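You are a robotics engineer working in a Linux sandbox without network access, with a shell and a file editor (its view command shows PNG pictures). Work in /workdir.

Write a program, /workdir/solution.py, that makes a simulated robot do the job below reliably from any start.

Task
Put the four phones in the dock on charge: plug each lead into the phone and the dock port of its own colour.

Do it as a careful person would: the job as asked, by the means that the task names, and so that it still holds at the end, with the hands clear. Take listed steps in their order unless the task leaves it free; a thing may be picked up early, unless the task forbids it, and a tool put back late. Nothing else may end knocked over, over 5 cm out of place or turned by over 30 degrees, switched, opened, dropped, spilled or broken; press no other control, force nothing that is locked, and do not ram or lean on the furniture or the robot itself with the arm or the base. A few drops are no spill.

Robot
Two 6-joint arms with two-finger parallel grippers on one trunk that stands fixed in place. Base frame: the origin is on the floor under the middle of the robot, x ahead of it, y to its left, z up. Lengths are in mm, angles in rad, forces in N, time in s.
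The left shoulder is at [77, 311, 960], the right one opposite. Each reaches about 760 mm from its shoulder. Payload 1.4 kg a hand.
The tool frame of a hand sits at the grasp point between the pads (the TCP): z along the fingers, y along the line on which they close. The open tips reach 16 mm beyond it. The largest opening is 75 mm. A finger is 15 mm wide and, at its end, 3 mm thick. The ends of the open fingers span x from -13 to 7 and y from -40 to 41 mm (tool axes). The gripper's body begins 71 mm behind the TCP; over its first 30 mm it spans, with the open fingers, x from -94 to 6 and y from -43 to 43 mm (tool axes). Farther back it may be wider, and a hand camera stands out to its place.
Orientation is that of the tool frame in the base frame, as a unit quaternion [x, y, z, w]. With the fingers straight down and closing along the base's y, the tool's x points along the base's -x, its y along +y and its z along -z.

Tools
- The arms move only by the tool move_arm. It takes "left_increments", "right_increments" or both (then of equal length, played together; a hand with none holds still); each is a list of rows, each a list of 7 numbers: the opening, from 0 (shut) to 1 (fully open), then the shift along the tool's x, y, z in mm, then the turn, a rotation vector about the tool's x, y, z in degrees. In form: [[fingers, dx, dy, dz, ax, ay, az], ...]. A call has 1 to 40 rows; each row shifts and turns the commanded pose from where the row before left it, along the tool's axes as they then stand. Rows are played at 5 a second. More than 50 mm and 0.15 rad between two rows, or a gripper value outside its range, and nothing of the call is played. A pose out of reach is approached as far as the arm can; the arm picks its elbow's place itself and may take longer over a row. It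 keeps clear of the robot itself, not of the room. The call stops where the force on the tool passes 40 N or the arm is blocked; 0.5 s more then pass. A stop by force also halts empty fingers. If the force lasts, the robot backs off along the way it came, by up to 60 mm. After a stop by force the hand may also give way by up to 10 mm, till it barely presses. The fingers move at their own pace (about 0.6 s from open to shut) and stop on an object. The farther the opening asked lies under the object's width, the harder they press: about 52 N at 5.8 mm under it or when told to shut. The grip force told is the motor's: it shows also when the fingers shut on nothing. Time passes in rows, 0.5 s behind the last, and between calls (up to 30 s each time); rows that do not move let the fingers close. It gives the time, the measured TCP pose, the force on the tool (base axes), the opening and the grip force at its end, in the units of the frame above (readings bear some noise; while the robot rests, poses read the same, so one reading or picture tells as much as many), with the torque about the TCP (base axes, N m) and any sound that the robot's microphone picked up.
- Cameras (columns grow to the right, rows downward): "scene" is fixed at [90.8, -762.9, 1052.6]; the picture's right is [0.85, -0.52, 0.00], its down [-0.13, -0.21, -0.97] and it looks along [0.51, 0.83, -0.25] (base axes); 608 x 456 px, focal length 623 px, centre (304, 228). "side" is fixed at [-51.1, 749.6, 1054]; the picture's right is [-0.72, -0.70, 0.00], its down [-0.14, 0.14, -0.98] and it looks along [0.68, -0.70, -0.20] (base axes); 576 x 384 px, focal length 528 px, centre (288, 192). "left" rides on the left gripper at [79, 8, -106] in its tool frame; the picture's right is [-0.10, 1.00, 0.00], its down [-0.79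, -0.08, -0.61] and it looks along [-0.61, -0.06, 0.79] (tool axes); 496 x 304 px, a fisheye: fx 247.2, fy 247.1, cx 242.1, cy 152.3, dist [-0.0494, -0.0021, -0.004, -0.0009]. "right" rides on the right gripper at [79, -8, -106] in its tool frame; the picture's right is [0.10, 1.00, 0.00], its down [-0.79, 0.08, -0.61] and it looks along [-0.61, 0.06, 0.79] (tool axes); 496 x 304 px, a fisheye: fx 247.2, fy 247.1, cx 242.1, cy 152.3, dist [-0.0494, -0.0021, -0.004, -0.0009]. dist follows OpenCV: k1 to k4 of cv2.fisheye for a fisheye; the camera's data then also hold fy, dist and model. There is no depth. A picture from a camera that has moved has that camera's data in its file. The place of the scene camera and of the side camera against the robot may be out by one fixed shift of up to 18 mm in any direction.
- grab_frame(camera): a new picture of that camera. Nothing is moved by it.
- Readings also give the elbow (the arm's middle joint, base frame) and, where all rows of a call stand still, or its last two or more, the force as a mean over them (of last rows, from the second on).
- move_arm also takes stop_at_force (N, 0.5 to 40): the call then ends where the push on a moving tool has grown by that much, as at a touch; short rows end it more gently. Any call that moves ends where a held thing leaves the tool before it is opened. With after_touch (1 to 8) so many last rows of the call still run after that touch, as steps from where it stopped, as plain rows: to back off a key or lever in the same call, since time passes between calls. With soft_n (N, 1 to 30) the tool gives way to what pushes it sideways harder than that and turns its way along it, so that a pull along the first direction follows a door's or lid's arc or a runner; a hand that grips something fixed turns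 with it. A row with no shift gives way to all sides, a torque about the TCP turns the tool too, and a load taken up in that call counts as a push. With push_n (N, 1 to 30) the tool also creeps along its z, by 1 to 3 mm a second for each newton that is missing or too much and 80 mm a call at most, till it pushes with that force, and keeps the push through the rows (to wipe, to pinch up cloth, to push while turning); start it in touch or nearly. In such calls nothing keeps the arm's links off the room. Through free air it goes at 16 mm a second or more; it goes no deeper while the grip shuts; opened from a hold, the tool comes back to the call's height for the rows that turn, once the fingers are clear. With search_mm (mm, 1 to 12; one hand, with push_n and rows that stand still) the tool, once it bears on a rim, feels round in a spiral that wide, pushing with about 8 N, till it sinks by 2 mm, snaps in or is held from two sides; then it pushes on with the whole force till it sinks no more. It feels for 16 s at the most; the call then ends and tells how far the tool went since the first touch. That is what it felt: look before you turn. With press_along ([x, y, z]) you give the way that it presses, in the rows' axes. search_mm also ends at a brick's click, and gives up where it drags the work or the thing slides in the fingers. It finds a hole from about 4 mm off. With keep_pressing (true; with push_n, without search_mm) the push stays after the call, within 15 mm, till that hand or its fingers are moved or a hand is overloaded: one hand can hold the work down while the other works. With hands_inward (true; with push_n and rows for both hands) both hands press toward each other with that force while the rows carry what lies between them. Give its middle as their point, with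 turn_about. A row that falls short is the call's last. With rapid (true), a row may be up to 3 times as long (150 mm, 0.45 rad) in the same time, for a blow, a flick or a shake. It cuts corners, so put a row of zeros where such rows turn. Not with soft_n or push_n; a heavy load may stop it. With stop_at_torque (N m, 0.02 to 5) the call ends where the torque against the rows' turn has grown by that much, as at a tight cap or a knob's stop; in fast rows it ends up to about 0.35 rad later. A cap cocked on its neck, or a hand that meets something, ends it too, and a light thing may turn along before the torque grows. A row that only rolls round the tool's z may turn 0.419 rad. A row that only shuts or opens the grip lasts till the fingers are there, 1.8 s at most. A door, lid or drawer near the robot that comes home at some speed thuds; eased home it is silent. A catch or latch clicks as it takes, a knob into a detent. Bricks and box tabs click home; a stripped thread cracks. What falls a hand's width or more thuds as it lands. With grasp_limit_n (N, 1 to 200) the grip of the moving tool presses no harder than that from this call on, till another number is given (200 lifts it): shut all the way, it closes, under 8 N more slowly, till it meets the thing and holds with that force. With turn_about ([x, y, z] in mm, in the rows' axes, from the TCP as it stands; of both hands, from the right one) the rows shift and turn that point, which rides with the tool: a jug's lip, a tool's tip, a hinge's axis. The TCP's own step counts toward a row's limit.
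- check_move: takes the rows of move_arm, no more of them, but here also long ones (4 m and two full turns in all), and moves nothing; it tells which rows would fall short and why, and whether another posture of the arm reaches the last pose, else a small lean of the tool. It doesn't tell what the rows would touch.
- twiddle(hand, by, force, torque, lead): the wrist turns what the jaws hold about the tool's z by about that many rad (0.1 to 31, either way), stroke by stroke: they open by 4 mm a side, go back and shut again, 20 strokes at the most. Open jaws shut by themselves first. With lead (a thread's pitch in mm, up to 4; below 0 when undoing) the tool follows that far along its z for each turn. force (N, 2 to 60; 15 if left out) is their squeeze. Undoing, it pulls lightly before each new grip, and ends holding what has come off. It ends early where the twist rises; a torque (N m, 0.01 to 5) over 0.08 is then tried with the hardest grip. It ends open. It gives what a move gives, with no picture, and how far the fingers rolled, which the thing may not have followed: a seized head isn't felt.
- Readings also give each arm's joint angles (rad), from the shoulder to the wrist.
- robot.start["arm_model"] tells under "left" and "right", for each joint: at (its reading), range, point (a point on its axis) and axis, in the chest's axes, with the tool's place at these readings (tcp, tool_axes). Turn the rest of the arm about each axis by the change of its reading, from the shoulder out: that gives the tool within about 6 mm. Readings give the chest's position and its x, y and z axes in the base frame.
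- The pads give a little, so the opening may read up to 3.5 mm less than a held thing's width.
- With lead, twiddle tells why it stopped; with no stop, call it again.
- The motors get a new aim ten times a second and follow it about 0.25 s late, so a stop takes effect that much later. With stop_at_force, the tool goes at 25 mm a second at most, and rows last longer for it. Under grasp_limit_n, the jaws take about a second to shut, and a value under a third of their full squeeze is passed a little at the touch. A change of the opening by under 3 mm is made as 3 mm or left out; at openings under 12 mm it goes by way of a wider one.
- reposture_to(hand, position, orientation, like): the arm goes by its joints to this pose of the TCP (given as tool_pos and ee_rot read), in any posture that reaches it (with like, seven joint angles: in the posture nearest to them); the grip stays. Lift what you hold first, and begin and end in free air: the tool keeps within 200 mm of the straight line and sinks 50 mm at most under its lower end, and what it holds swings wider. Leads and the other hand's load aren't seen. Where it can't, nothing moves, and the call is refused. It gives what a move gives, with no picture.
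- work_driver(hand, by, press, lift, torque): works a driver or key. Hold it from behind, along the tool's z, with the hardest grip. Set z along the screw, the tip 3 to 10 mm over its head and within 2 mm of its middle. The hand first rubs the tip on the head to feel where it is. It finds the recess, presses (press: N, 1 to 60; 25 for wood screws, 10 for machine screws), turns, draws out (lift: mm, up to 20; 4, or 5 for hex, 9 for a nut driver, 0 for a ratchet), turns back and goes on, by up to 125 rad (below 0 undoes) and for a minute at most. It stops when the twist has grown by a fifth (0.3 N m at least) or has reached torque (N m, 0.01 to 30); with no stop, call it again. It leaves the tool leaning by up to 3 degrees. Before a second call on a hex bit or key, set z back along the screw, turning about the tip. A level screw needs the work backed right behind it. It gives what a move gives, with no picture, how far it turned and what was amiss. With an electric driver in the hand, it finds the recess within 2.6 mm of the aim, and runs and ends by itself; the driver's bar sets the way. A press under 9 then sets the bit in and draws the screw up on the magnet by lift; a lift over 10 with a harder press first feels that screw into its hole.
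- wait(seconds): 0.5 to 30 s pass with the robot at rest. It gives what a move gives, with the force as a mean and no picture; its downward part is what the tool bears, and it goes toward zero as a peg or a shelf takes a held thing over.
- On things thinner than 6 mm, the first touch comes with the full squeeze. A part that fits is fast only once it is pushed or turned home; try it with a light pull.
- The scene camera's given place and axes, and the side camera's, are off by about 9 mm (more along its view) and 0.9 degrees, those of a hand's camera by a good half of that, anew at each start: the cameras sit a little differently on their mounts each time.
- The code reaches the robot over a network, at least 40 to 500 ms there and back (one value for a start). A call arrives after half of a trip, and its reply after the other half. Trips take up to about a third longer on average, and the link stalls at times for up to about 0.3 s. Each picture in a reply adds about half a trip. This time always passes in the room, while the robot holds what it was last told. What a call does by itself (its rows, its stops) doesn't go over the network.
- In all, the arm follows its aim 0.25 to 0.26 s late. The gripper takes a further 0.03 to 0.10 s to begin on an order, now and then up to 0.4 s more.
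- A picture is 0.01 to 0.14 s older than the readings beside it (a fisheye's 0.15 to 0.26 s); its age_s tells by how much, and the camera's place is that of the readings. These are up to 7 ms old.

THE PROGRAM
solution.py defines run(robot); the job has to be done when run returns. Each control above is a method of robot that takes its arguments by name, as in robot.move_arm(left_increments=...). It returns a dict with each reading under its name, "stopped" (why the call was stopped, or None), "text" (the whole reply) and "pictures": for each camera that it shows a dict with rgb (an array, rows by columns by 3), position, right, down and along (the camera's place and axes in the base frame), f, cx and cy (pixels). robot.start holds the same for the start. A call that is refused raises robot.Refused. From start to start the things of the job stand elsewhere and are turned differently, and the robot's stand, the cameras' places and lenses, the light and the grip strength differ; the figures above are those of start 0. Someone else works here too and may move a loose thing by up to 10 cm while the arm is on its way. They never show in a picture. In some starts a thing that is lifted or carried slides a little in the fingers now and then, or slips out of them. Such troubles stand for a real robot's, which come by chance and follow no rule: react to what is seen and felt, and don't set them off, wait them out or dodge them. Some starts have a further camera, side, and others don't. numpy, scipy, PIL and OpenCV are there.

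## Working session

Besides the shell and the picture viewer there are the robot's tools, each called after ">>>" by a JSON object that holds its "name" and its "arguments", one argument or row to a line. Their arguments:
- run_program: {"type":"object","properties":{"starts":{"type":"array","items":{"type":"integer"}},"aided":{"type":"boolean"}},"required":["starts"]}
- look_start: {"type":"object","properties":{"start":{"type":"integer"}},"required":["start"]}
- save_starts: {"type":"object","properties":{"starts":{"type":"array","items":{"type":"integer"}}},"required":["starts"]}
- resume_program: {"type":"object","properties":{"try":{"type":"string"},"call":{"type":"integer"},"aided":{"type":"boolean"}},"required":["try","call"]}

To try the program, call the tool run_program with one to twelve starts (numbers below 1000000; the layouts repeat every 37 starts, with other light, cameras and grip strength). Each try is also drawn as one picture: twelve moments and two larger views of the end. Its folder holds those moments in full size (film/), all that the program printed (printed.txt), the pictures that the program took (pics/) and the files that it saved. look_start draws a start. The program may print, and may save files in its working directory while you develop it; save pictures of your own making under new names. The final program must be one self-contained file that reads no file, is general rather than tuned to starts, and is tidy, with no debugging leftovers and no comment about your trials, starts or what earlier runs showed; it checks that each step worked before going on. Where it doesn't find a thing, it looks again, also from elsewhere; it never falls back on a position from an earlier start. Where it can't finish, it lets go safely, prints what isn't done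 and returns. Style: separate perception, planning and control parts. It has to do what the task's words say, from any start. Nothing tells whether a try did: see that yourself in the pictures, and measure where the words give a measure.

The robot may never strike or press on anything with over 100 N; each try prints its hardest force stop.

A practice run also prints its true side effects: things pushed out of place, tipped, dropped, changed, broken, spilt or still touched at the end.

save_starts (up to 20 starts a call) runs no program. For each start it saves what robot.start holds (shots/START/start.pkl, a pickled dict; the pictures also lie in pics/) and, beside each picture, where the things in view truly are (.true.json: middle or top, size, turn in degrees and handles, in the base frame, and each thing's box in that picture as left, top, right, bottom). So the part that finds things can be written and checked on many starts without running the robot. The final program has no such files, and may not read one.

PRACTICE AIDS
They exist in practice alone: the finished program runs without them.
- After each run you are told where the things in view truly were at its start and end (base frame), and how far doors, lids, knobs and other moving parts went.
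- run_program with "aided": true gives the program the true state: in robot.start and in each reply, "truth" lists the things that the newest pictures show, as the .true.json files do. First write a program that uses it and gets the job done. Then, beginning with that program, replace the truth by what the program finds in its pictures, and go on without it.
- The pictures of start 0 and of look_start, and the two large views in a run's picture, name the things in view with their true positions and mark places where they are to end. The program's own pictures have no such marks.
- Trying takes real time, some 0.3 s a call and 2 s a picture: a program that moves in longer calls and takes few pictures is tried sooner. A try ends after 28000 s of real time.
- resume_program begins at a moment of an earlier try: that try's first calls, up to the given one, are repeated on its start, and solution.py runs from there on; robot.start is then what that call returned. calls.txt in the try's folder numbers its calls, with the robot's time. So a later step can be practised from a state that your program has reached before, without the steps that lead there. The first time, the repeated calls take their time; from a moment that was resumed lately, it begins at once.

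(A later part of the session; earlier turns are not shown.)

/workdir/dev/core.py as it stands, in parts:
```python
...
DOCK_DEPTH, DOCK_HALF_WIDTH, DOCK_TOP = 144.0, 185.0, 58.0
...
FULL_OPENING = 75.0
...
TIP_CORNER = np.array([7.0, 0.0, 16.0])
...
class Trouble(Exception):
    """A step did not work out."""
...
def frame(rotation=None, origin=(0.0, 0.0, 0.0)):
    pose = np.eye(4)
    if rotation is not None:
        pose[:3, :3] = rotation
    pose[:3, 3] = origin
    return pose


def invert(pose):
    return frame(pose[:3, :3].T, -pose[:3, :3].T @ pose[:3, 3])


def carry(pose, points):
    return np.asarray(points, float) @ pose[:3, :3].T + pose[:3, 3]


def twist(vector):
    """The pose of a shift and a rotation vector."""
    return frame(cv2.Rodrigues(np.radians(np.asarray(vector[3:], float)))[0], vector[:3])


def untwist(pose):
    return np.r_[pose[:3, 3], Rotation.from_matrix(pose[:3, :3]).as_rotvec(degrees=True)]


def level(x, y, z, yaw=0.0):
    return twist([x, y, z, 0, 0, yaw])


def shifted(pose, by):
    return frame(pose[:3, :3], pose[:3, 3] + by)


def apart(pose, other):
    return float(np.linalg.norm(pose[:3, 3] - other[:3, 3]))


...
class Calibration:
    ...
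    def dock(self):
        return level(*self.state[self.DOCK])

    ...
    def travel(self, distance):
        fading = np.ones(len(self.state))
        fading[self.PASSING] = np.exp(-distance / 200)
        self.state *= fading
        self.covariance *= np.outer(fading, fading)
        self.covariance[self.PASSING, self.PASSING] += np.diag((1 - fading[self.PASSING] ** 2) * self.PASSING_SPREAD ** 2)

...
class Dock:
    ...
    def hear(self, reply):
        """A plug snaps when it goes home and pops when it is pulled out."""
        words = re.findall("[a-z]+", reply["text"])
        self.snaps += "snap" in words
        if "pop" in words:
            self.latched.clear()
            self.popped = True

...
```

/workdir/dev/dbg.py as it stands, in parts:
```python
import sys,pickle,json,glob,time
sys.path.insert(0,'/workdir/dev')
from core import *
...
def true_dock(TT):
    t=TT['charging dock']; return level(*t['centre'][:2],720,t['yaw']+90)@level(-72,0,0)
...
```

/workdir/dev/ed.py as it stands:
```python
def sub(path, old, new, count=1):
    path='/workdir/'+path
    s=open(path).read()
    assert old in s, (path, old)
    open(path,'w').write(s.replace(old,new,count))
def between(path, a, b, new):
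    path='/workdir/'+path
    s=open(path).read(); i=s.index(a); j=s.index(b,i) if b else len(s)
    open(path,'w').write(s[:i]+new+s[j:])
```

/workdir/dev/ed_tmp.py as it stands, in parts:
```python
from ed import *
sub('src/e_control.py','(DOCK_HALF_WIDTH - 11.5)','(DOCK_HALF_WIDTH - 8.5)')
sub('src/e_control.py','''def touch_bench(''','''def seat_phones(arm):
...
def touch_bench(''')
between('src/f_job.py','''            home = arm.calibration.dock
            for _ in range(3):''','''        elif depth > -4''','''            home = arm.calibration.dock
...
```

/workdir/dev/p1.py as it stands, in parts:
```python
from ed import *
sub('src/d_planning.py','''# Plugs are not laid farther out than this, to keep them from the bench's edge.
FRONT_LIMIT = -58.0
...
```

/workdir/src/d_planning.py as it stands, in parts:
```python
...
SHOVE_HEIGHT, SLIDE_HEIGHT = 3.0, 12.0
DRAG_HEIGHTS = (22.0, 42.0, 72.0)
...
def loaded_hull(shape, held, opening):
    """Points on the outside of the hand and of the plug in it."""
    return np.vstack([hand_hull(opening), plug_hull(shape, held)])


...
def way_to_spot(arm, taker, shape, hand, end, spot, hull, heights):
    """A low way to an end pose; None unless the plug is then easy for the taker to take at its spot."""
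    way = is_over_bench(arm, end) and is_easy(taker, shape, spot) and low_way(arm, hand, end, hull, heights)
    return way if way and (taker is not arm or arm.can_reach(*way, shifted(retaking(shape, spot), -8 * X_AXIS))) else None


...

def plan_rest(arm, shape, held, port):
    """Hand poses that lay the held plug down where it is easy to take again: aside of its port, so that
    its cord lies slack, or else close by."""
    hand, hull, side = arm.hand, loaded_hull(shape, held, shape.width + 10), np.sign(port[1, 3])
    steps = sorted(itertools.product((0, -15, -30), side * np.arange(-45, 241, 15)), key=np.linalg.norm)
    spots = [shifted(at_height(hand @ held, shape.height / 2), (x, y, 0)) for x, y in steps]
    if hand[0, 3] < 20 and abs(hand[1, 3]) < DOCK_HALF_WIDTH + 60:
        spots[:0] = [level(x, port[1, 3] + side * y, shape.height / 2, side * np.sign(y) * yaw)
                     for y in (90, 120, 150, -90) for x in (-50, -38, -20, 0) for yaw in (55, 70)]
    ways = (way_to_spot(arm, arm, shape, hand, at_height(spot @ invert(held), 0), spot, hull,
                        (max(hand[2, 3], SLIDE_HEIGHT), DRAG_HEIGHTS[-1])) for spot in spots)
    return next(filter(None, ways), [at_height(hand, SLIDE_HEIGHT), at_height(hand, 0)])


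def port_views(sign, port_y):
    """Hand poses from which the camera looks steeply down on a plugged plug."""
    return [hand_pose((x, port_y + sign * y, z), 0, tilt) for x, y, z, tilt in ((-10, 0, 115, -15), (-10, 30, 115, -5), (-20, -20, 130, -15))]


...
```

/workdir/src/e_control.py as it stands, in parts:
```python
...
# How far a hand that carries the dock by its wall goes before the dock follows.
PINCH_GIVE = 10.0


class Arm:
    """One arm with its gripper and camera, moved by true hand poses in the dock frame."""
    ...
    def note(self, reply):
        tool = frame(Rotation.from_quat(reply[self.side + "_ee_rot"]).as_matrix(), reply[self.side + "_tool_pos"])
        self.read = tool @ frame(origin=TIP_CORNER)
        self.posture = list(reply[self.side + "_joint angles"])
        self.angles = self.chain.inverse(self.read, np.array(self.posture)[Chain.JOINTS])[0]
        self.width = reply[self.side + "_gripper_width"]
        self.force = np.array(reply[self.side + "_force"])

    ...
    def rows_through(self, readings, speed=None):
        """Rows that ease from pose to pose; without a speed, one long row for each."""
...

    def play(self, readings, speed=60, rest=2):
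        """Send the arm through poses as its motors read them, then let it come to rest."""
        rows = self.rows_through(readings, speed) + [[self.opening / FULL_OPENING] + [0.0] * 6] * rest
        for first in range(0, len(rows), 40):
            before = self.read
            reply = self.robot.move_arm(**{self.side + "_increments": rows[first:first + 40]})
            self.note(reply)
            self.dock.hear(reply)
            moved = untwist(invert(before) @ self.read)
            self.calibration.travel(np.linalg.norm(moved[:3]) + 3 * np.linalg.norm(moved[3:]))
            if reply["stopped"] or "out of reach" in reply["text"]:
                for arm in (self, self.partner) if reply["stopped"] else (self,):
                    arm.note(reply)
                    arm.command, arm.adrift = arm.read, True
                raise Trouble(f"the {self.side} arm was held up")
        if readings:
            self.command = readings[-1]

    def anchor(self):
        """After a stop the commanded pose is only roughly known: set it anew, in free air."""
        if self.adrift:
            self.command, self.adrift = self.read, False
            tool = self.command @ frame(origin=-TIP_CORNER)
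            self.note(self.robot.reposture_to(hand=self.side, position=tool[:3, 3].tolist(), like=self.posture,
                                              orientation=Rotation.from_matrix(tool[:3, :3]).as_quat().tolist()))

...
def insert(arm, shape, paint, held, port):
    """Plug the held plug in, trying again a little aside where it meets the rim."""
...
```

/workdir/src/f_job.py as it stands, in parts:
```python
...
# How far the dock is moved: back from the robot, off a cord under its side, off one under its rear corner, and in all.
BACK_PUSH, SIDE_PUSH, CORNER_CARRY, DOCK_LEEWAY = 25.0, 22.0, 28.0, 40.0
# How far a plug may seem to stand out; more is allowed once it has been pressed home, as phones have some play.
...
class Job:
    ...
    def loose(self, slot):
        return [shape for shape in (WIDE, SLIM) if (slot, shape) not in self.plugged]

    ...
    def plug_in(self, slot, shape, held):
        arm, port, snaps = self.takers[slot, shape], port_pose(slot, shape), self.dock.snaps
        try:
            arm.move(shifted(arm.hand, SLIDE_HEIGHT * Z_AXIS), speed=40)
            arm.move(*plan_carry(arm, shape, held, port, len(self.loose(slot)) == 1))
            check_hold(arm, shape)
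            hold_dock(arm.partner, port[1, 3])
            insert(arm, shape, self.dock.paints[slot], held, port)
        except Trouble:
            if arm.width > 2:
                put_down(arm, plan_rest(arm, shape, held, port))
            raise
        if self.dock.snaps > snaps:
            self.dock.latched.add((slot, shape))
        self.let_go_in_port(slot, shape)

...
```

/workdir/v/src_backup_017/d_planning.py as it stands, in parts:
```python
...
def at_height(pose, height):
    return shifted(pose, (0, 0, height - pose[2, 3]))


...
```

View /workdir/v/a.png

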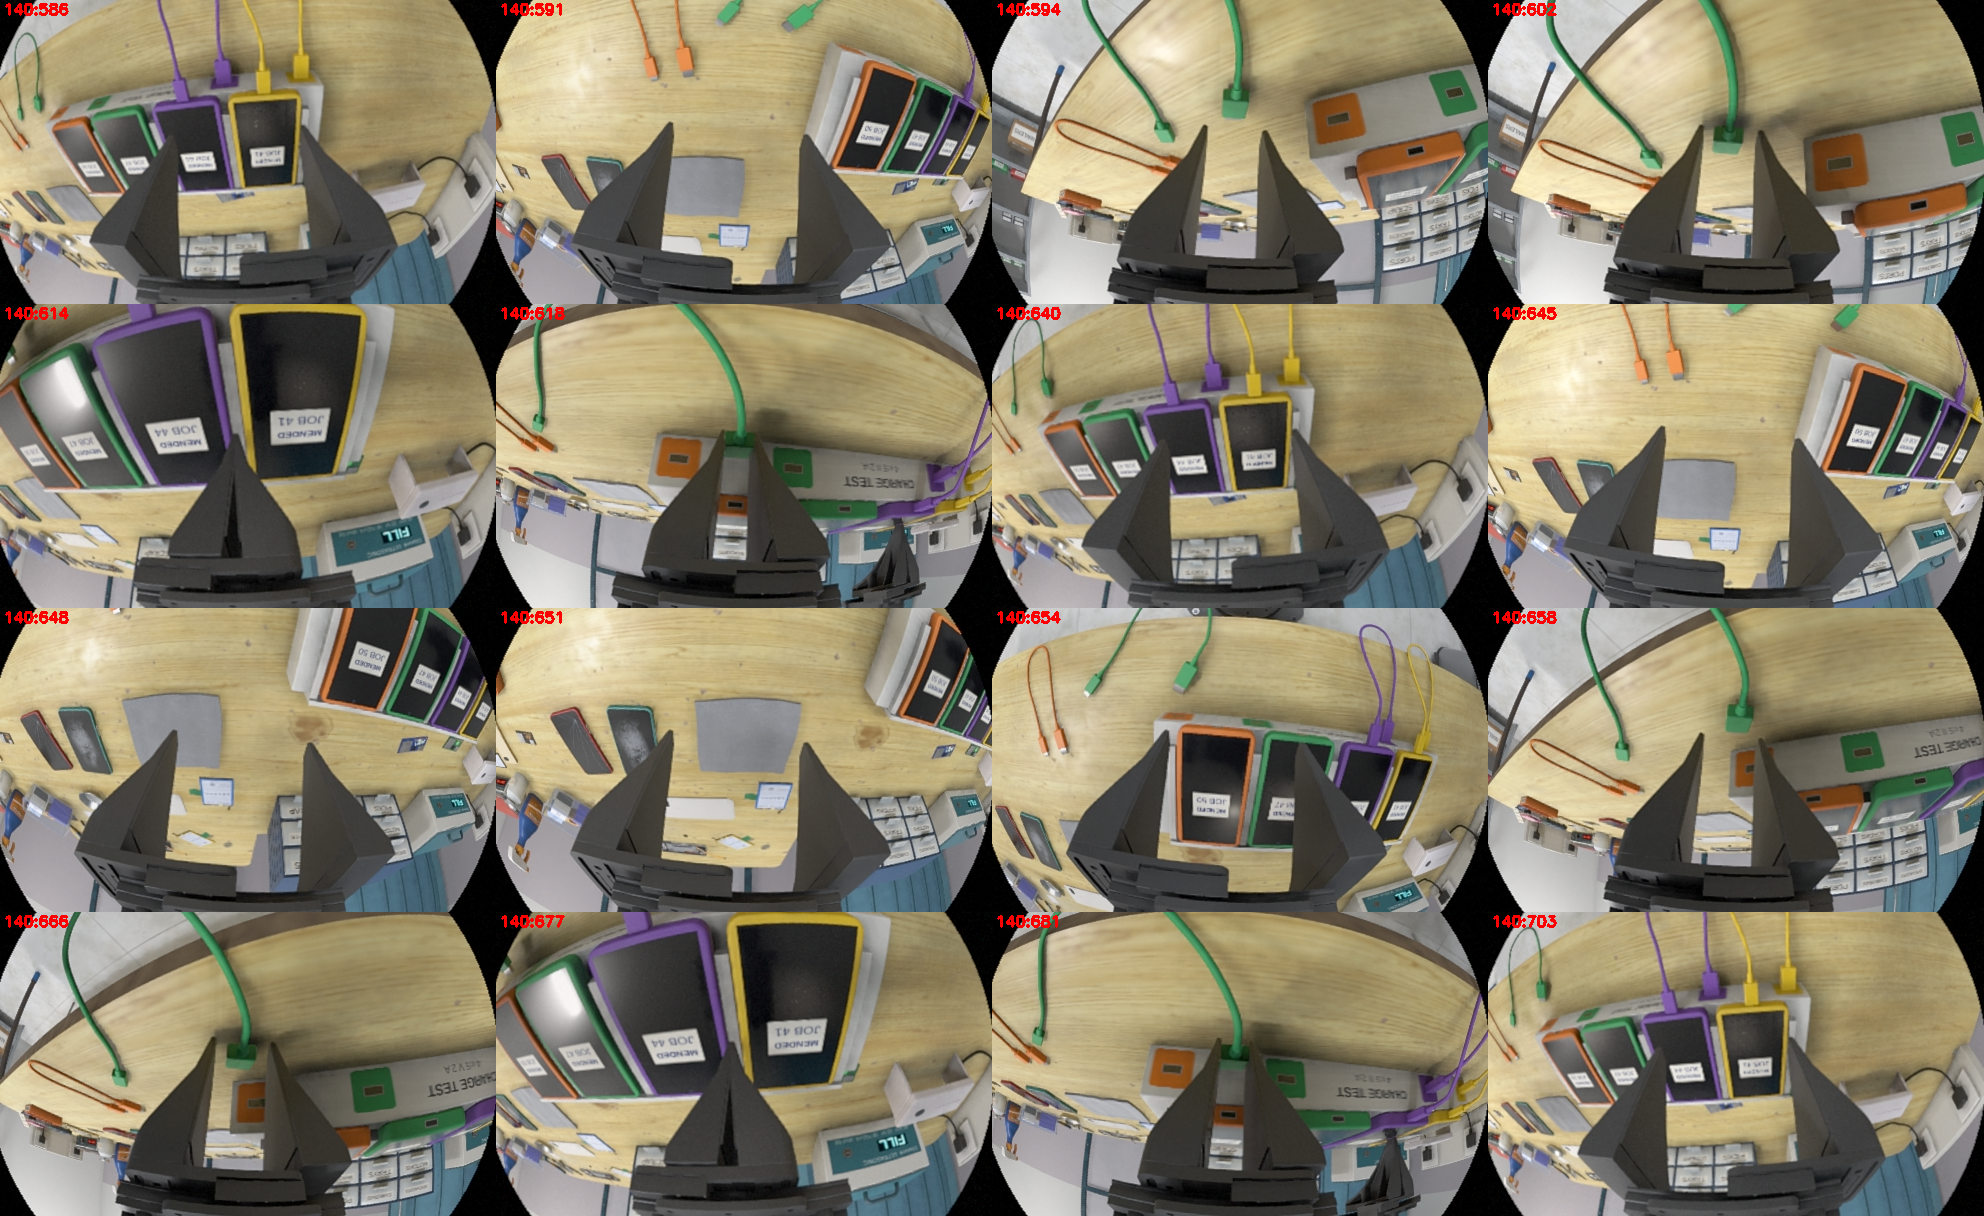

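```bash
cd /workdir/dev; cat > tr.py <<'X'
"""tr.py RUN name calls..: true pose of a plug in the dock frame at kept pictures"""
from dbg import *
for c in sys.argv[3:]:
    for f in glob.glob(f'../runs/{sys.argv[1]}/%03d_*t.pkl'%int(c)):
        T=pickle.load(open(f,'rb'))['truth']; D=true_dock(T)
        print(c,*[(n,carry(invert(D),t['centre']).round(0),round((t['yaw']-T['charging dock']['yaw']+180)%360-180),t.get('tilt')) for n,t in T.items() if sys.argv[2] in n and 'plug' in n])
X
python3 tr.py 076_start140 green 591 594 602 618 654 658 666 681
cd /workdir; cat > /tmp/e.py <<'X'
import sys; sys.path.insert(0,'/workdir/dev')
from ed import *
between('src/e_control.py','    def play(self','    def anchor','''    def play(self, readings, speed=60, rest=2):
        """Send the arm through poses as its motors read them, then let it come to rest."""
        rows = self.rows_through(readings, speed) + [[self.opening / FULL_OPENING] + [0.0] * 6] * rest
        for first in range(0, len(rows), 40):
            before, call = self.read, rows[first:first + 40]
            reply = self.robot.move_arm(**{self.side + "_increments": call})
            self.note(reply)
            self.dock.hear(reply)
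            for row in call:
                self.command = self.command @ frame(origin=-TIP_CORNER) @ twist(row[1:]) @ frame(origin=TIP_CORNER)
            moved = untwist(invert(before) @ self.read)
            self.calibration.travel(np.linalg.norm(moved[:3]) + 3 * np.linalg.norm(moved[3:]))
            fell_short = "out of reach" in reply["text"]
            self.adrift |= fell_short
            if reply["stopped"] or (fell_short and apart(self.read, self.command) > SHORTFALL_LIMIT):
                for arm in (self, self.partner) if reply["stopped"] else (self,):
                    arm.note(reply)
                    arm.command, arm.adrift = arm.read, True
                raise Trouble(f"the {self.side} arm was held up")
        if readings:
            self.command = readings[-1]

''')
sub('src/e_control.py','''PINCH_GIVE = 10.0
''','''PINCH_GIVE = 10.0
# An arm that falls short of its way by no more than this goes on.
SHORTFALL_LIMIT = 14.0
''')
sub('src/f_job.py','DOCK_LEEWAY = 25.0, 22.0','DOCK_LEEWAY = 35.0, 22.0')
between('src/d_planning.py','def plan_rest(','def port_views','''def plan_rest(arm, shape, held, port, tethered):
    """Hand poses that lay the held plug down where it is easy to take again, or else close by.

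    Its cord is to lie slack along the dock's front: one that hangs over the bench's edge would tip the plug.
    """
    hand, hull, side = arm.hand, loaded_hull(shape, held, shape.width + 10), np.sign(port[1, 3])
    steps = sorted(itertools.product((0, -15, -30), side * np.arange(-45, 241, 15)), key=np.linalg.norm)
    spots = [shifted(at_height(hand @ held, shape.height / 2), (x, y, 0)) for x, y in steps]
    if hand[0, 3] < 20 and abs(hand[1, 3]) < DOCK_HALF_WIDTH + 60:
        places = [(x, y, np.sign(y) * yaw) for y in (90, 120, 150, -90) for x in (-50, -38, -20, 0) for yaw in (55, 70)]
        if not tethered:
            places[:0] = itertools.product((-50, -60, -70), (0, 30), (-105, -90))
        spots[:0] = [level(x, port[1, 3] + side * y, shape.height / 2, side * yaw) for x, y, yaw in places]
    ways = (way_to_spot(arm, arm, shape, hand, at_height(spot @ invert(held), 0), spot, hull,
                        (max(hand[2, 3], SLIDE_HEIGHT), DRAG_HEIGHTS[-1])) for spot in spots)
    return next(filter(None, ways), [at_height(hand, SLIDE_HEIGHT), at_height(hand, 0)])


''')
sub('src/f_job.py','''self.dock.snaps
        try:''','''self.dock.snaps
        tethered = len(self.loose(slot)) == 1
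        try:''')
sub('src/f_job.py','port, len(self.loose(slot)) == 1))','port, tethered))')
sub('src/f_job.py','plan_rest(arm, shape, held, port))','plan_rest(arm, shape, held, port, tethered))')
X
python3 /tmp/e.py && bash dev/build.sh; ls runs/076_start140/job* | head -12 | tr '\n' ' '; grep -n "== connect 2" -A2 runs/076_start140/out.txt | head -4
```

```text
591 ('wide green plug', array([ -23., -222.,    6.]), -38, 81) ('slim green plug', array([ -19., -296.,    4.]), -34, 90)
594 ('wide green plug', array([ -23., -222.,    6.]), -38, 81) ('slim green plug', array([ -19., -296.,    4.]), -34, 90)
602 ('wide green plug', array([ -23., -222.,    6.]), -38, 81) ('slim green plug', array([ -19., -296.,    4.]), -34, 90)
618 ('wide green plug', array([ -34., -125.,   23.]), 0, 82) ('slim green plug', array([ -11., -306.,    4.]), -43, 90)
654 ('wide green plug', array([ -44., -160.,    8.]), -27, 76) ('slim green plug', array([ -34., -276.,    4.]), -41, 90)
658 ('wide green plug', array([ -44., -160.,    8.]), -27, 76) ('slim green plug', array([ -34., -276.,    4.]), -41, 90)
666 ('wide green plug', array([ -44., -160.,    8.]), -27, 76) ('slim green plug', array([ -34., -276.,    4.]), -41, 90)
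681 ('wide green plug', array([ -33., -123.,   25.]), 0, 77) ('slim green plug', array([  -3., -303.,    4.]), -43, 90)
runs/076_start140/job042.pkl runs/076_start140/job050.pkl runs/076_start140/job1015.pkl runs/076_start140/job1053.pkl runs/076_start140/job1122.pkl runs/076_start140/job1183.pkl runs/076_start140/job1277.pkl runs/076_start140/job1341.pkl runs/076_start140/job1440.pkl runs/076_start140/job1493.pkl runs/076_start140/job1549.pkl runs/076_start140/job1581.pkl 143:== connect 2 t 502
144-frozen job534 at call 534
145-frozen job534 at call 534
--
```

```bash
cd /workdir && ls && ls runs 2>/dev/null | tail -5; wc -l src/*.py; cat dev/res.sh; cat dev/build.sh
```

```text
bak
dev
pics
runs
shots
solution.py
src
start0
v
076_start142
076_start143
076_start144
076_start145
076_start173
   156 src/a_head.py
   503 src/b_perception.py
   142 src/c_model.py
   402 src/d_planning.py
   545 src/e_control.py
   339 src/f_job.py
  2087 total
#!/bin/bash
# res.sh RUN CALL "python statement on job": write a solution.py that goes on from a frozen job
cat > /workdir/solution.py <<X
import sys; sys.path.insert(0,'/workdir/dev')
from harness import *
def run(robot):
    robot=Spy(robot); instrument()
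    job=thaw('/workdir/runs/$1/job%03d.pkl'%$2,robot)['job']
    try:
        $3
    except Exception: P(traceback.format_exc())
    P('time',time.time()-robot.t0)
X
#!/bin/bash
cd /workdir; cat src/[a-z]_*.py > dev/core.py
```

```bash
cd /workdir && cat src/a_head.py src/f_job.py
```

```text
"""Put the four phones in the dock on charge.

Each lead goes with its wide plug into the dock port of its colour and with its slim plug
into the phone of its colour. All fine work is guided by the hand cameras.

Lengths are in mm, forces in N and turns in degrees (joint angles in rad). Unless said
otherwise, poses are in the dock frame: its origin lies on the bench under the middle of the
dock's front, x points into the dock, y to the left and z up.
"""
import contextlib
import copy
import functools
import itertools
import re
from collections import namedtuple

import cv2
import numpy as np
from scipy.ndimage import gaussian_filter1d, maximum_filter
from scipy.optimize import least_squares
from scipy.spatial.transform import Rotation

# ======================================================================================
# Shapes of the things and of the hand
# ======================================================================================

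# The body of a plug and the length of its metal tip.
PlugShape = namedtuple("PlugShape", "name length width height tip")
WIDE = PlugShape("wide", 26.0, 16.0, 9.0, 9.0)
SLIM = PlugShape("slim", 23.0, 13.0, 8.0, 7.0)
PLUG_ROUNDING = 1.0
# A lead lies in a U: at these distances behind a plug its cord bulges out by so much.
CORD_BULGE = (60, 120, 145), (0, 6, 3)

COLOURS = ("yellow", "purple", "green", "orange")
BENCH_HEIGHT = 720.0
DOCK_DEPTH, DOCK_HALF_WIDTH, DOCK_TOP = 144.0, 185.0, 58.0
# Lowest and highest corners of the dock's body and of the phones on it.
DOCK_BOXES = [((0, -DOCK_HALF_WIDTH, 0), (DOCK_DEPTH, DOCK_HALF_WIDTH, 44)), ((0, -170, 0), (DOCK_DEPTH, 170, DOCK_TOP))]
RAILS_Y, RAIL_TOP = (164.0, 82.0, 0.0, -82.0, -164.0), 54.0
DOCK_PORTS_Y, DOCK_PORT_Z = (164.0, 82.0, -82.0, -164.0), 22.0
PHONE_PORTS_Y, PHONE_PORT_Z = (123.0, 41.0, -41.0, -123.0), 51.0

FULL_OPENING = 75.0
# The corner of the fingertips on the camera's side, in the tool frame. A "hand pose" has its
# origin there and the tool's axes.
TIP_CORNER = np.array([7.0, 0.0, 16.0])
# Sections of a finger in the hand frame: z, x of its far edge, thickness.
FINGER_SECTIONS = np.array([[0, -11, 3], [-16, -23, 6], [-36, -42, 17], [-56, -67, 29], [-74, -101, 38]], float)

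X_AXIS, Y_AXIS, Z_AXIS = np.eye(3)


class Trouble(Exception):
    """A step did not work out."""


# ======================================================================================
# Geometry
# ======================================================================================

def frame(rotation=None, origin=(0.0, 0.0, 0.0)):
    pose = np.eye(4)
    if rotation is not None:
        pose[:3, :3] = rotation
    pose[:3, 3] = origin
    return pose


def invert(pose):
    return frame(pose[:3, :3].T, -pose[:3, :3].T @ pose[:3, 3])


def carry(pose, points):
    return np.asarray(points, float) @ pose[:3, :3].T + pose[:3, 3]


def twist(vector):
    """The pose of a shift and a rotation vector."""
    return frame(cv2.Rodrigues(np.radians(np.asarray(vector[3:], float)))[0], vector[:3])


def untwist(pose):
    return np.r_[pose[:3, 3], Rotation.from_matrix(pose[:3, :3]).as_rotvec(degrees=True)]


def level(x, y, z, yaw=0.0):
    return twist([x, y, z, 0, 0, yaw])


def shifted(pose, by):
    return frame(pose[:3, :3], pose[:3, 3] + by)


def apart(pose, other):
    return float(np.linalg.norm(pose[:3, 3] - other[:3, 3]))


def moved(before, after, point):
    """How a point of a thing has shifted from one pose of the thing to another, along its former axes."""
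    return carry(invert(before) @ after, point) - point


def heading(pose):
    """The yaw of a plug or of a hand, read from its y axis."""
    return float(np.degrees(np.arctan2(-pose[0, 1], pose[1, 1])))


def bearing(start, end):
    """The yaw of the way from one point to another."""
    return float(np.degrees(np.arctan2(end[1] - start[1], end[0] - start[0])))


def at_height(pose, height):
    return shifted(pose, (0, 0, height - pose[2, 3]))


def flat(pose, height=0.0):
    """A level pose with the place and the heading of this one."""
    return level(*pose[:2, 3], height, heading(pose))


def hand_at(site, tilt, roll=0.0):
    """Fingers down at a level site, leaning back by tilt so that the camera looks along its x."""
    return site @ twist([0, 0, 0, roll, 0, 0]) @ twist([0, 0, 0, 0, 180 - tilt, 0])


def hand_pose(point, yaw, tilt):
    return hand_at(level(*point, yaw), tilt)


def unit(vectors):
    return vectors / (np.linalg.norm(vectors, axis=-1, keepdims=True) + 1e-9)


def rotation_of(columns):
    u, _, vt = np.linalg.svd(np.array(columns, float).T)
    return u @ vt


def in_sight(points, eye, boxes):
    """Which points can be seen from eye past the boxes."""
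    seen = np.ones(points.shape[:-1], bool)
    for low, high in boxes:
        near, far = ((np.asarray(corner) + margin - eye) / (points - eye + 1e-9) for corner, margin in ((low, -2), (high, 2)))
        seen &= np.minimum(near, far).max(axis=-1) > np.minimum(1, np.maximum(near, far).min(axis=-1))
    return seen


def port_pose(slot, shape):
    """The pose of a plug that is home in its port."""
    if shape is WIDE:
        return level(0, DOCK_PORTS_Y[slot], DOCK_PORT_Z)
    return level(0, PHONE_PORTS_Y[slot], PHONE_PORT_Z)


# ======================================================================================
# The job
# ======================================================================================

# The inner leads go first, so that no plug is carried past the plugs of another lead.
SLOT_ORDER = (1, 0, 2, 3)
ROUNDS, TRIES_A_ROUND = 3, 10
# How far the dock is moved: back from the robot, off a cord under its side, off one under its rear corner, and in all.
BACK_PUSH, SIDE_PUSH, CORNER_CARRY, DOCK_LEEWAY = 35.0, 22.0, 28.0, 40.0
# How far a plug may seem to stand out; more is allowed once it has been pressed home, as phones have some play.
HOME_TOLERANCE, LATCHED_TOLERANCE = 1.5, 3.2


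def persist(step, *arguments):
    """Do a step that the job cannot do without, beginning anew a few times if it goes wrong."""
    for _ in range(3):
        with contextlib.suppress(Trouble):
            return step(*arguments)
    return step(*arguments)


class Job:
    """Each arm plugs in the leads on its side while the other holds the dock."""

    def __init__(self, robot):
        self.dock = Dock()
        self.left, self.right = Arm(robot, "left", self.dock), Arm(robot, "right", self.dock)
        self.left.partner, self.right.partner = self.right, self.left
        self.takers = {(slot, shape): self.own_arm(slot) for slot in range(4) for shape in (WIDE, SLIM)}
        self.plugged = set()
        self.tried, self.combs = [], 0

    def own_arm(self, slot):
        return self.left if DOCK_PORTS_Y[slot] > 0 else self.right

    def loose(self, slot):
        return [shape for shape in (WIDE, SLIM) if (slot, shape) not in self.plugged]

    def find_dock(self):
        for arm in (self.left, self.right):
            locate_dock(arm)
            park(arm)

    def make_room(self, home):
        for _ in range(2):
            back, aside, _ = moved(home, self.left.calibration.dock, DOCK_DEPTH / 2 * X_AXIS)
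            leeway = min(BACK_PUSH, np.sqrt(max(0, DOCK_LEEWAY ** 2 - aside ** 2))) - back
            distance = min(plan_room([self.own_arm(slot) for slot in range(4)]), leeway)
            if distance < 8:
                return
            with self.attempt():
                push_dock(self.left, hand_pose((-12, 0, 25), 0, 30), X_AXIS, distance)
                self.find_dock()

    def take_dock_off(self, slot):
        """Move the dock aside if it stands on the cord of a lead."""
        arm, sightings = self.own_arm(slot), []
        for pose in survey_poses(DOCK_PORTS_Y[slot], False)[:3]:
            arm.fly_near(pose)
            known = self.look_for_lead(arm, slot, sightings)
            if len(known) == 2:
                break
        depth, x = run_under_dock(known.values())
        if depth > 0 and x > DOCK_DEPTH / 2:
            home = arm.calibration.dock
            for _ in range(3):
                distance = CORNER_CARRY + arm.sign * moved(home, arm.calibration.dock, (x, arm.sign * DOCK_HALF_WIDTH, 0))[1]
                if distance > 8:
                    with self.attempt():
                        lift_dock(arm, distance)
                        self.find_dock()
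        elif depth > -CORD_WIDTH:
            push_dock(arm, hand_at(level(70, arm.sign * (DOCK_HALF_WIDTH + 3), 26), 10, -arm.sign * 25), -arm.sign * Y_AXIS, SIDE_PUSH)
            self.find_dock()

    def take_lead_off(self, upper, lower):
        """Lay a lead aside if it lies over the cord of another."""
        arm, sightings = self.own_arm(upper), []
        arm.fly_near(survey_poses(DOCK_PORTS_Y[upper], False)[0])
        plugs = self.look_for_lead(arm, upper, sightings).values()
        plug = next((plug for plug in plugs if plug.bench.lies_over(plug, self.dock.paints[lower])), None)
        if plug:
            arm.fly_near(hand_pose(plug.pose[:3, 3] + (-125, 0, 125), 0, 0))
            grip = plan_lift(arm, plug._replace(bench=BenchMap(arm.look(), arm.camera, self.dock.boxes(), plug.pose[:3, 3], 200)))
            if grip:
                arm.fly(shifted(grip.hand, HOVER_HEIGHT * Z_AXIS), grip.opening)
                self.use(arm, upper, grip)

    def get_ready(self):
        """Find the dock, free the inner leads of what lies on them, and make room for the hands."""
        persist(self.right.fly_near, hand_pose((330, -400, 230), 0, 10))
        persist(self.find_dock)
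        home = self.left.calibration.dock
        for inner, outer in ((1, 0), (2, 3)):
            with self.attempt():
                self.take_lead_off(outer, inner)
            with self.attempt():
                self.take_dock_off(inner)
            persist(park, self.own_arm(inner))
        self.make_room(home)
        # The phones slide forward when the dock is moved.
        if apart(home, self.left.calibration.dock) > 6:
            with self.attempt():
                seat_phones(self.left)
                seat_phones(self.right)
                self.find_dock()

    def share_out_ports(self):
        """A port that is out of its arm's reach goes to the other arm."""
        for (slot, shape), arm in self.takers.items():
            port = port_pose(slot, shape)
            if not serves(arm, shape, port) and serves(arm.partner, shape, port):
                self.takers[slot, shape] = arm.partner

    def look_for_lead(self, arm, slot, sightings, near=None):
        """Look ahead, or at a plug near the hand, and bring the sightings of a lead's lying plugs up to date.

        Returns the likeliest of them by shape.
        """
        picture = arm.look()
        middle, radius = (near.pose[:3, 3], 110) if near else (arm.camera[:3, 3] + 140 * X_AXIS, 260)
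        bench = BenchMap(picture, arm.camera, self.dock.boxes(), middle, radius)
        seen = find_plugs(picture, arm.camera, bench, self.dock.paints[slot], self.loose(slot))
        sightings[:] = merge_sightings(sightings, seen, bench)
        return {plug.shape: plug for plug in best_reading(sightings, lambda plug: plug.quality - 0.37 + 60 / plug.distance)}

    def grips(self, arm, slot, known, fussy):
        """The ways to go on with a lead's lying plugs, the best first; None for those that don't work.

        The plug next to the dock should go first: the cord keeps its bend, and so it lies down without a loop.
        A plug that is the other arm's to take is only brought within its reach.
        """
        plugs, movable = sorted(known.values(), key=lambda plug: abs(plug.pose[1, 3])), []
        for plug, uncrowded in itertools.product(plugs, (True, False) if fussy else (False,)):
            taker, port = self.takers[slot, plug.shape], port_pose(slot, plug.shape)
            if taker is arm:
                yield plan_grip(arm, plug, port, uncrowded)
                if not arm.can_reach(*route(arm.hand, port_approach(plug.shape, port, GRIP_TILTS[plug.shape][-1], 4))):
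                    continue
            elif is_easy(taker, plug.shape, flat(plug.pose, plug.shape.height / 2)):
                return
            movable.append((arm, taker, plug, [other for other in plugs if other is not plug], uncrowded))
            yield plan_shift(*movable[-1])
            yield plan_draw(*movable[-1], PULL)
        yield from (plan_draw(*move, HOOK) for move in movable)

    def is_worth_trying(self, grip):
        return grip is not None and sum(old.kind == grip.kind and coincide(old.plug, grip.plug) for old in self.tried) < 2

    def approach_lead(self, arm, slot, fussy):
        """Find a lead's loose plugs and hover over the best grip. Returns it, or None."""
        sightings, poses = [], survey_poses(DOCK_PORTS_Y[slot], len(self.loose(slot)) == 1)
        park(arm.partner)
        for pose in poses:
            arm.fly_near(pose)
            known = self.look_for_lead(arm, slot, sightings)
            for _ in range(5):
                if len(known) < len(self.loose(slot)) and pose is not poses[-1]:
                    break
                grip = next(filter(self.is_worth_trying, self.grips(arm, slot, known, fussy)), None)
                if grip is None:
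                    return None
                arm.fly(shifted(grip.hand, HOVER_HEIGHT * Z_AXIS), grip.opening)
                if grip.kind in (PLUG_IN, SHIFT):
                    known = self.look_for_lead(arm, slot, sightings, grip.plug)
                    grip = follow_plug(arm, grip, known.get(grip.plug.shape))
                if grip:
                    return grip
        return None

    def let_go_in_port(self, slot, shape):
        arm = self.takers[slot, shape]
        self.dock.occupied.add((slot, shape))
        arm.set_opening(shape.width + 8)
        park(arm.partner)
        arm.move(shifted(arm.hand, HOVER_HEIGHT * Z_AXIS), speed=60)

    def plug_in(self, slot, shape, held):
        arm, port, snaps = self.takers[slot, shape], port_pose(slot, shape), self.dock.snaps
        tethered = len(self.loose(slot)) == 1
        try:
            arm.move(shifted(arm.hand, SLIDE_HEIGHT * Z_AXIS), speed=40)
            arm.move(*plan_carry(arm, shape, held, port, tethered))
            check_hold(arm, shape)
            hold_dock(arm.partner, port[1, 3])
            insert(arm, shape, self.dock.paints[slot], held, port)
        except Trouble:
            if arm.width > 2:
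                put_down(arm, plan_rest(arm, shape, held, port, tethered))
            raise
        if self.dock.snaps > snaps:
            self.dock.latched.add((slot, shape))
        self.let_go_in_port(slot, shape)

    def push_home(self, slot, shape, out):
        """Push a plug home that stands out of its port by this much."""
        arm, port = self.takers[slot, shape], port_pose(slot, shape)
        hold_dock(arm.partner, port[1, 3])
        try:
            push_in(arm, shape, grasp_in_port(arm, shape, shifted(port, -out * X_AXIS)), port, STRAIGHT_PUSHES)
            self.dock.latched.add((slot, shape))
        finally:
            self.let_go_in_port(slot, shape)

    def stand_out(self, slot, shape):
        """Look how far a plug stands out of its port: 0 if it is home, None if it is not seen in the port."""
        arm, port = self.takers[slot, shape], port_pose(slot, shape)
        tolerance, views = (LATCHED_TOLERANCE, 1) if (slot, shape) in self.dock.latched else (HOME_TOLERANCE, 2)
        outs, sighted = [], False
        park(arm.partner)
        for pose in port_views(arm.sign, port[1, 3]):
            arm.fly_near(pose)
            with contextlib.suppress(Trouble):
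                picture, sighted = sight_dock(arm), True
                out = find_seated_plug(picture, invert(arm.sighting.pose), shape, self.dock.paints[slot], port)
                outs += [] if out is None else [out]
            if sum(out < tolerance for out in outs) >= views:
                return 0
        if not sighted:
            raise Trouble("the dock is not where it was")
        return max(np.median(outs), tolerance) if outs else None

    def verify(self, slot, shape):
        """See whether a plug is home, and push it home if it stands out."""
        out = self.stand_out(slot, shape)
        self.plugged.discard((slot, shape))
        if out:
            self.push_home(slot, shape, out)
            out = self.stand_out(slot, shape)
        if out is None:
            self.dock.occupied.discard((slot, shape))
        elif out == 0:
            self.plugged.add((slot, shape))

    def verify_all(self):
        self.dock.popped = False
        for slot, shape in sorted(self.plugged):
            with self.attempt():
                self.verify(slot, shape)

    def recover(self):
        """Bring both hands clear, and find the dock anew if it has moved."""
        for arm in (self.left, self.right):
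            park(arm)
        self.left.fly_near(hand_pose((-30, 100, 150), 0, 5))
        dock = self.left.calibration.dock
        self.left.look(2.0)
        sighted = self.left.sighting is not None
        park(self.left)
        corners = np.outer((1, -1), DOCK_HALF_WIDTH * Y_AXIS)
        if not sighted or np.linalg.norm(moved(dock, self.left.calibration.dock, corners), axis=1).max() > 7:
            self.find_dock()

    @contextlib.contextmanager
    def attempt(self):
        """Tell of a step that goes wrong, and get ready to go on."""
        try:
            yield
        except Trouble as trouble:
            print(f"Setback: {trouble}.")
            persist(self.recover)

    def use(self, arm, slot, grip):
        """Do what a grip was planned for, from just above it."""
        self.tried.append(grip)
        if grip.kind == PLUG_IN:
            self.plug_in(slot, grip.plug.shape, pick_up(arm, grip))
            self.verify(slot, grip.plug.shape)
        elif grip.kind == HOOK:
            rake(arm, [grip.hand, *grip.way[1:-1]])
        else:
            (pick_up if grip.kind == SHIFT else pinch_cord)(arm, grip)
            put_down(arm, grip.way)

    def comb_out(self, slot):
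        """Bring out the loose end of a lead whose other end is plugged in. Returns whether there was a way to."""
        arm = self.own_arm(slot)
        way = next((plan_comb(arm, slot, shape) for shape in (WIDE, SLIM) if (slot, shape) in self.plugged), None)
        if way is None or self.combs >= 2:
            return False
        self.combs += 1
        park(arm.partner)
        arm.fly(shifted(way[0], HOVER_HEIGHT * Z_AXIS), 0)
        rake(arm, way)
        return True

    def advance(self, slot, fussy):
        """Plug in one end of a lead, or move it so that this can be done. Returns whether there was a way to."""
        for shape in self.loose(slot):
            if (slot, shape) in self.dock.occupied:
                self.verify(slot, shape)
                return True
        for arm in dict.fromkeys([self.own_arm(slot)] + [self.takers[slot, shape] for shape in self.loose(slot)]):
            grip = self.approach_lead(arm, slot, fussy)
            if grip:
                self.use(arm, slot, grip)
                return True
        return self.comb_out(slot)

    def connect(self, slot):
        """Plug in both ends of a lead, as far as that can be done now."""
        self.tried, self.combs, tries = [], 0, 0
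        for _ in range(TRIES_A_ROUND):
            self.share_out_ports()
            if self.dock.popped:
                self.verify_all()
            loose = len(self.loose(slot))
            with self.attempt():
                if not loose or not self.advance(slot, tries < 2):
                    return
            tries = tries + 1 if len(self.loose(slot)) == loose else 0

    def work(self):
        self.get_ready()
        for _ in range(ROUNDS):
            for slot in SLOT_ORDER:
                self.connect(slot)
            self.verify_all()
            if len(self.plugged) == 8:
                return

    def finish(self):
        """Take the hands clear and tell what is left undone."""
        for arm in (self.left, self.right):
            with contextlib.suppress(Trouble):
                persist(park, arm)
        for slot in range(4):
            lead = f"the {COLOURS[self.dock.paints[slot]]} lead" if self.dock.paints else f"lead {slot + 1}"
            for shape in self.loose(slot):
                print(f"Not done: the {shape.name} plug of {lead} is not in its port.")


def run(robot):
    job = Job(robot)
    try:
        job.work()
    except (Trouble, robot.Refused) as trouble:
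        print(f"Giving up: {trouble}.")
    job.finish()
```

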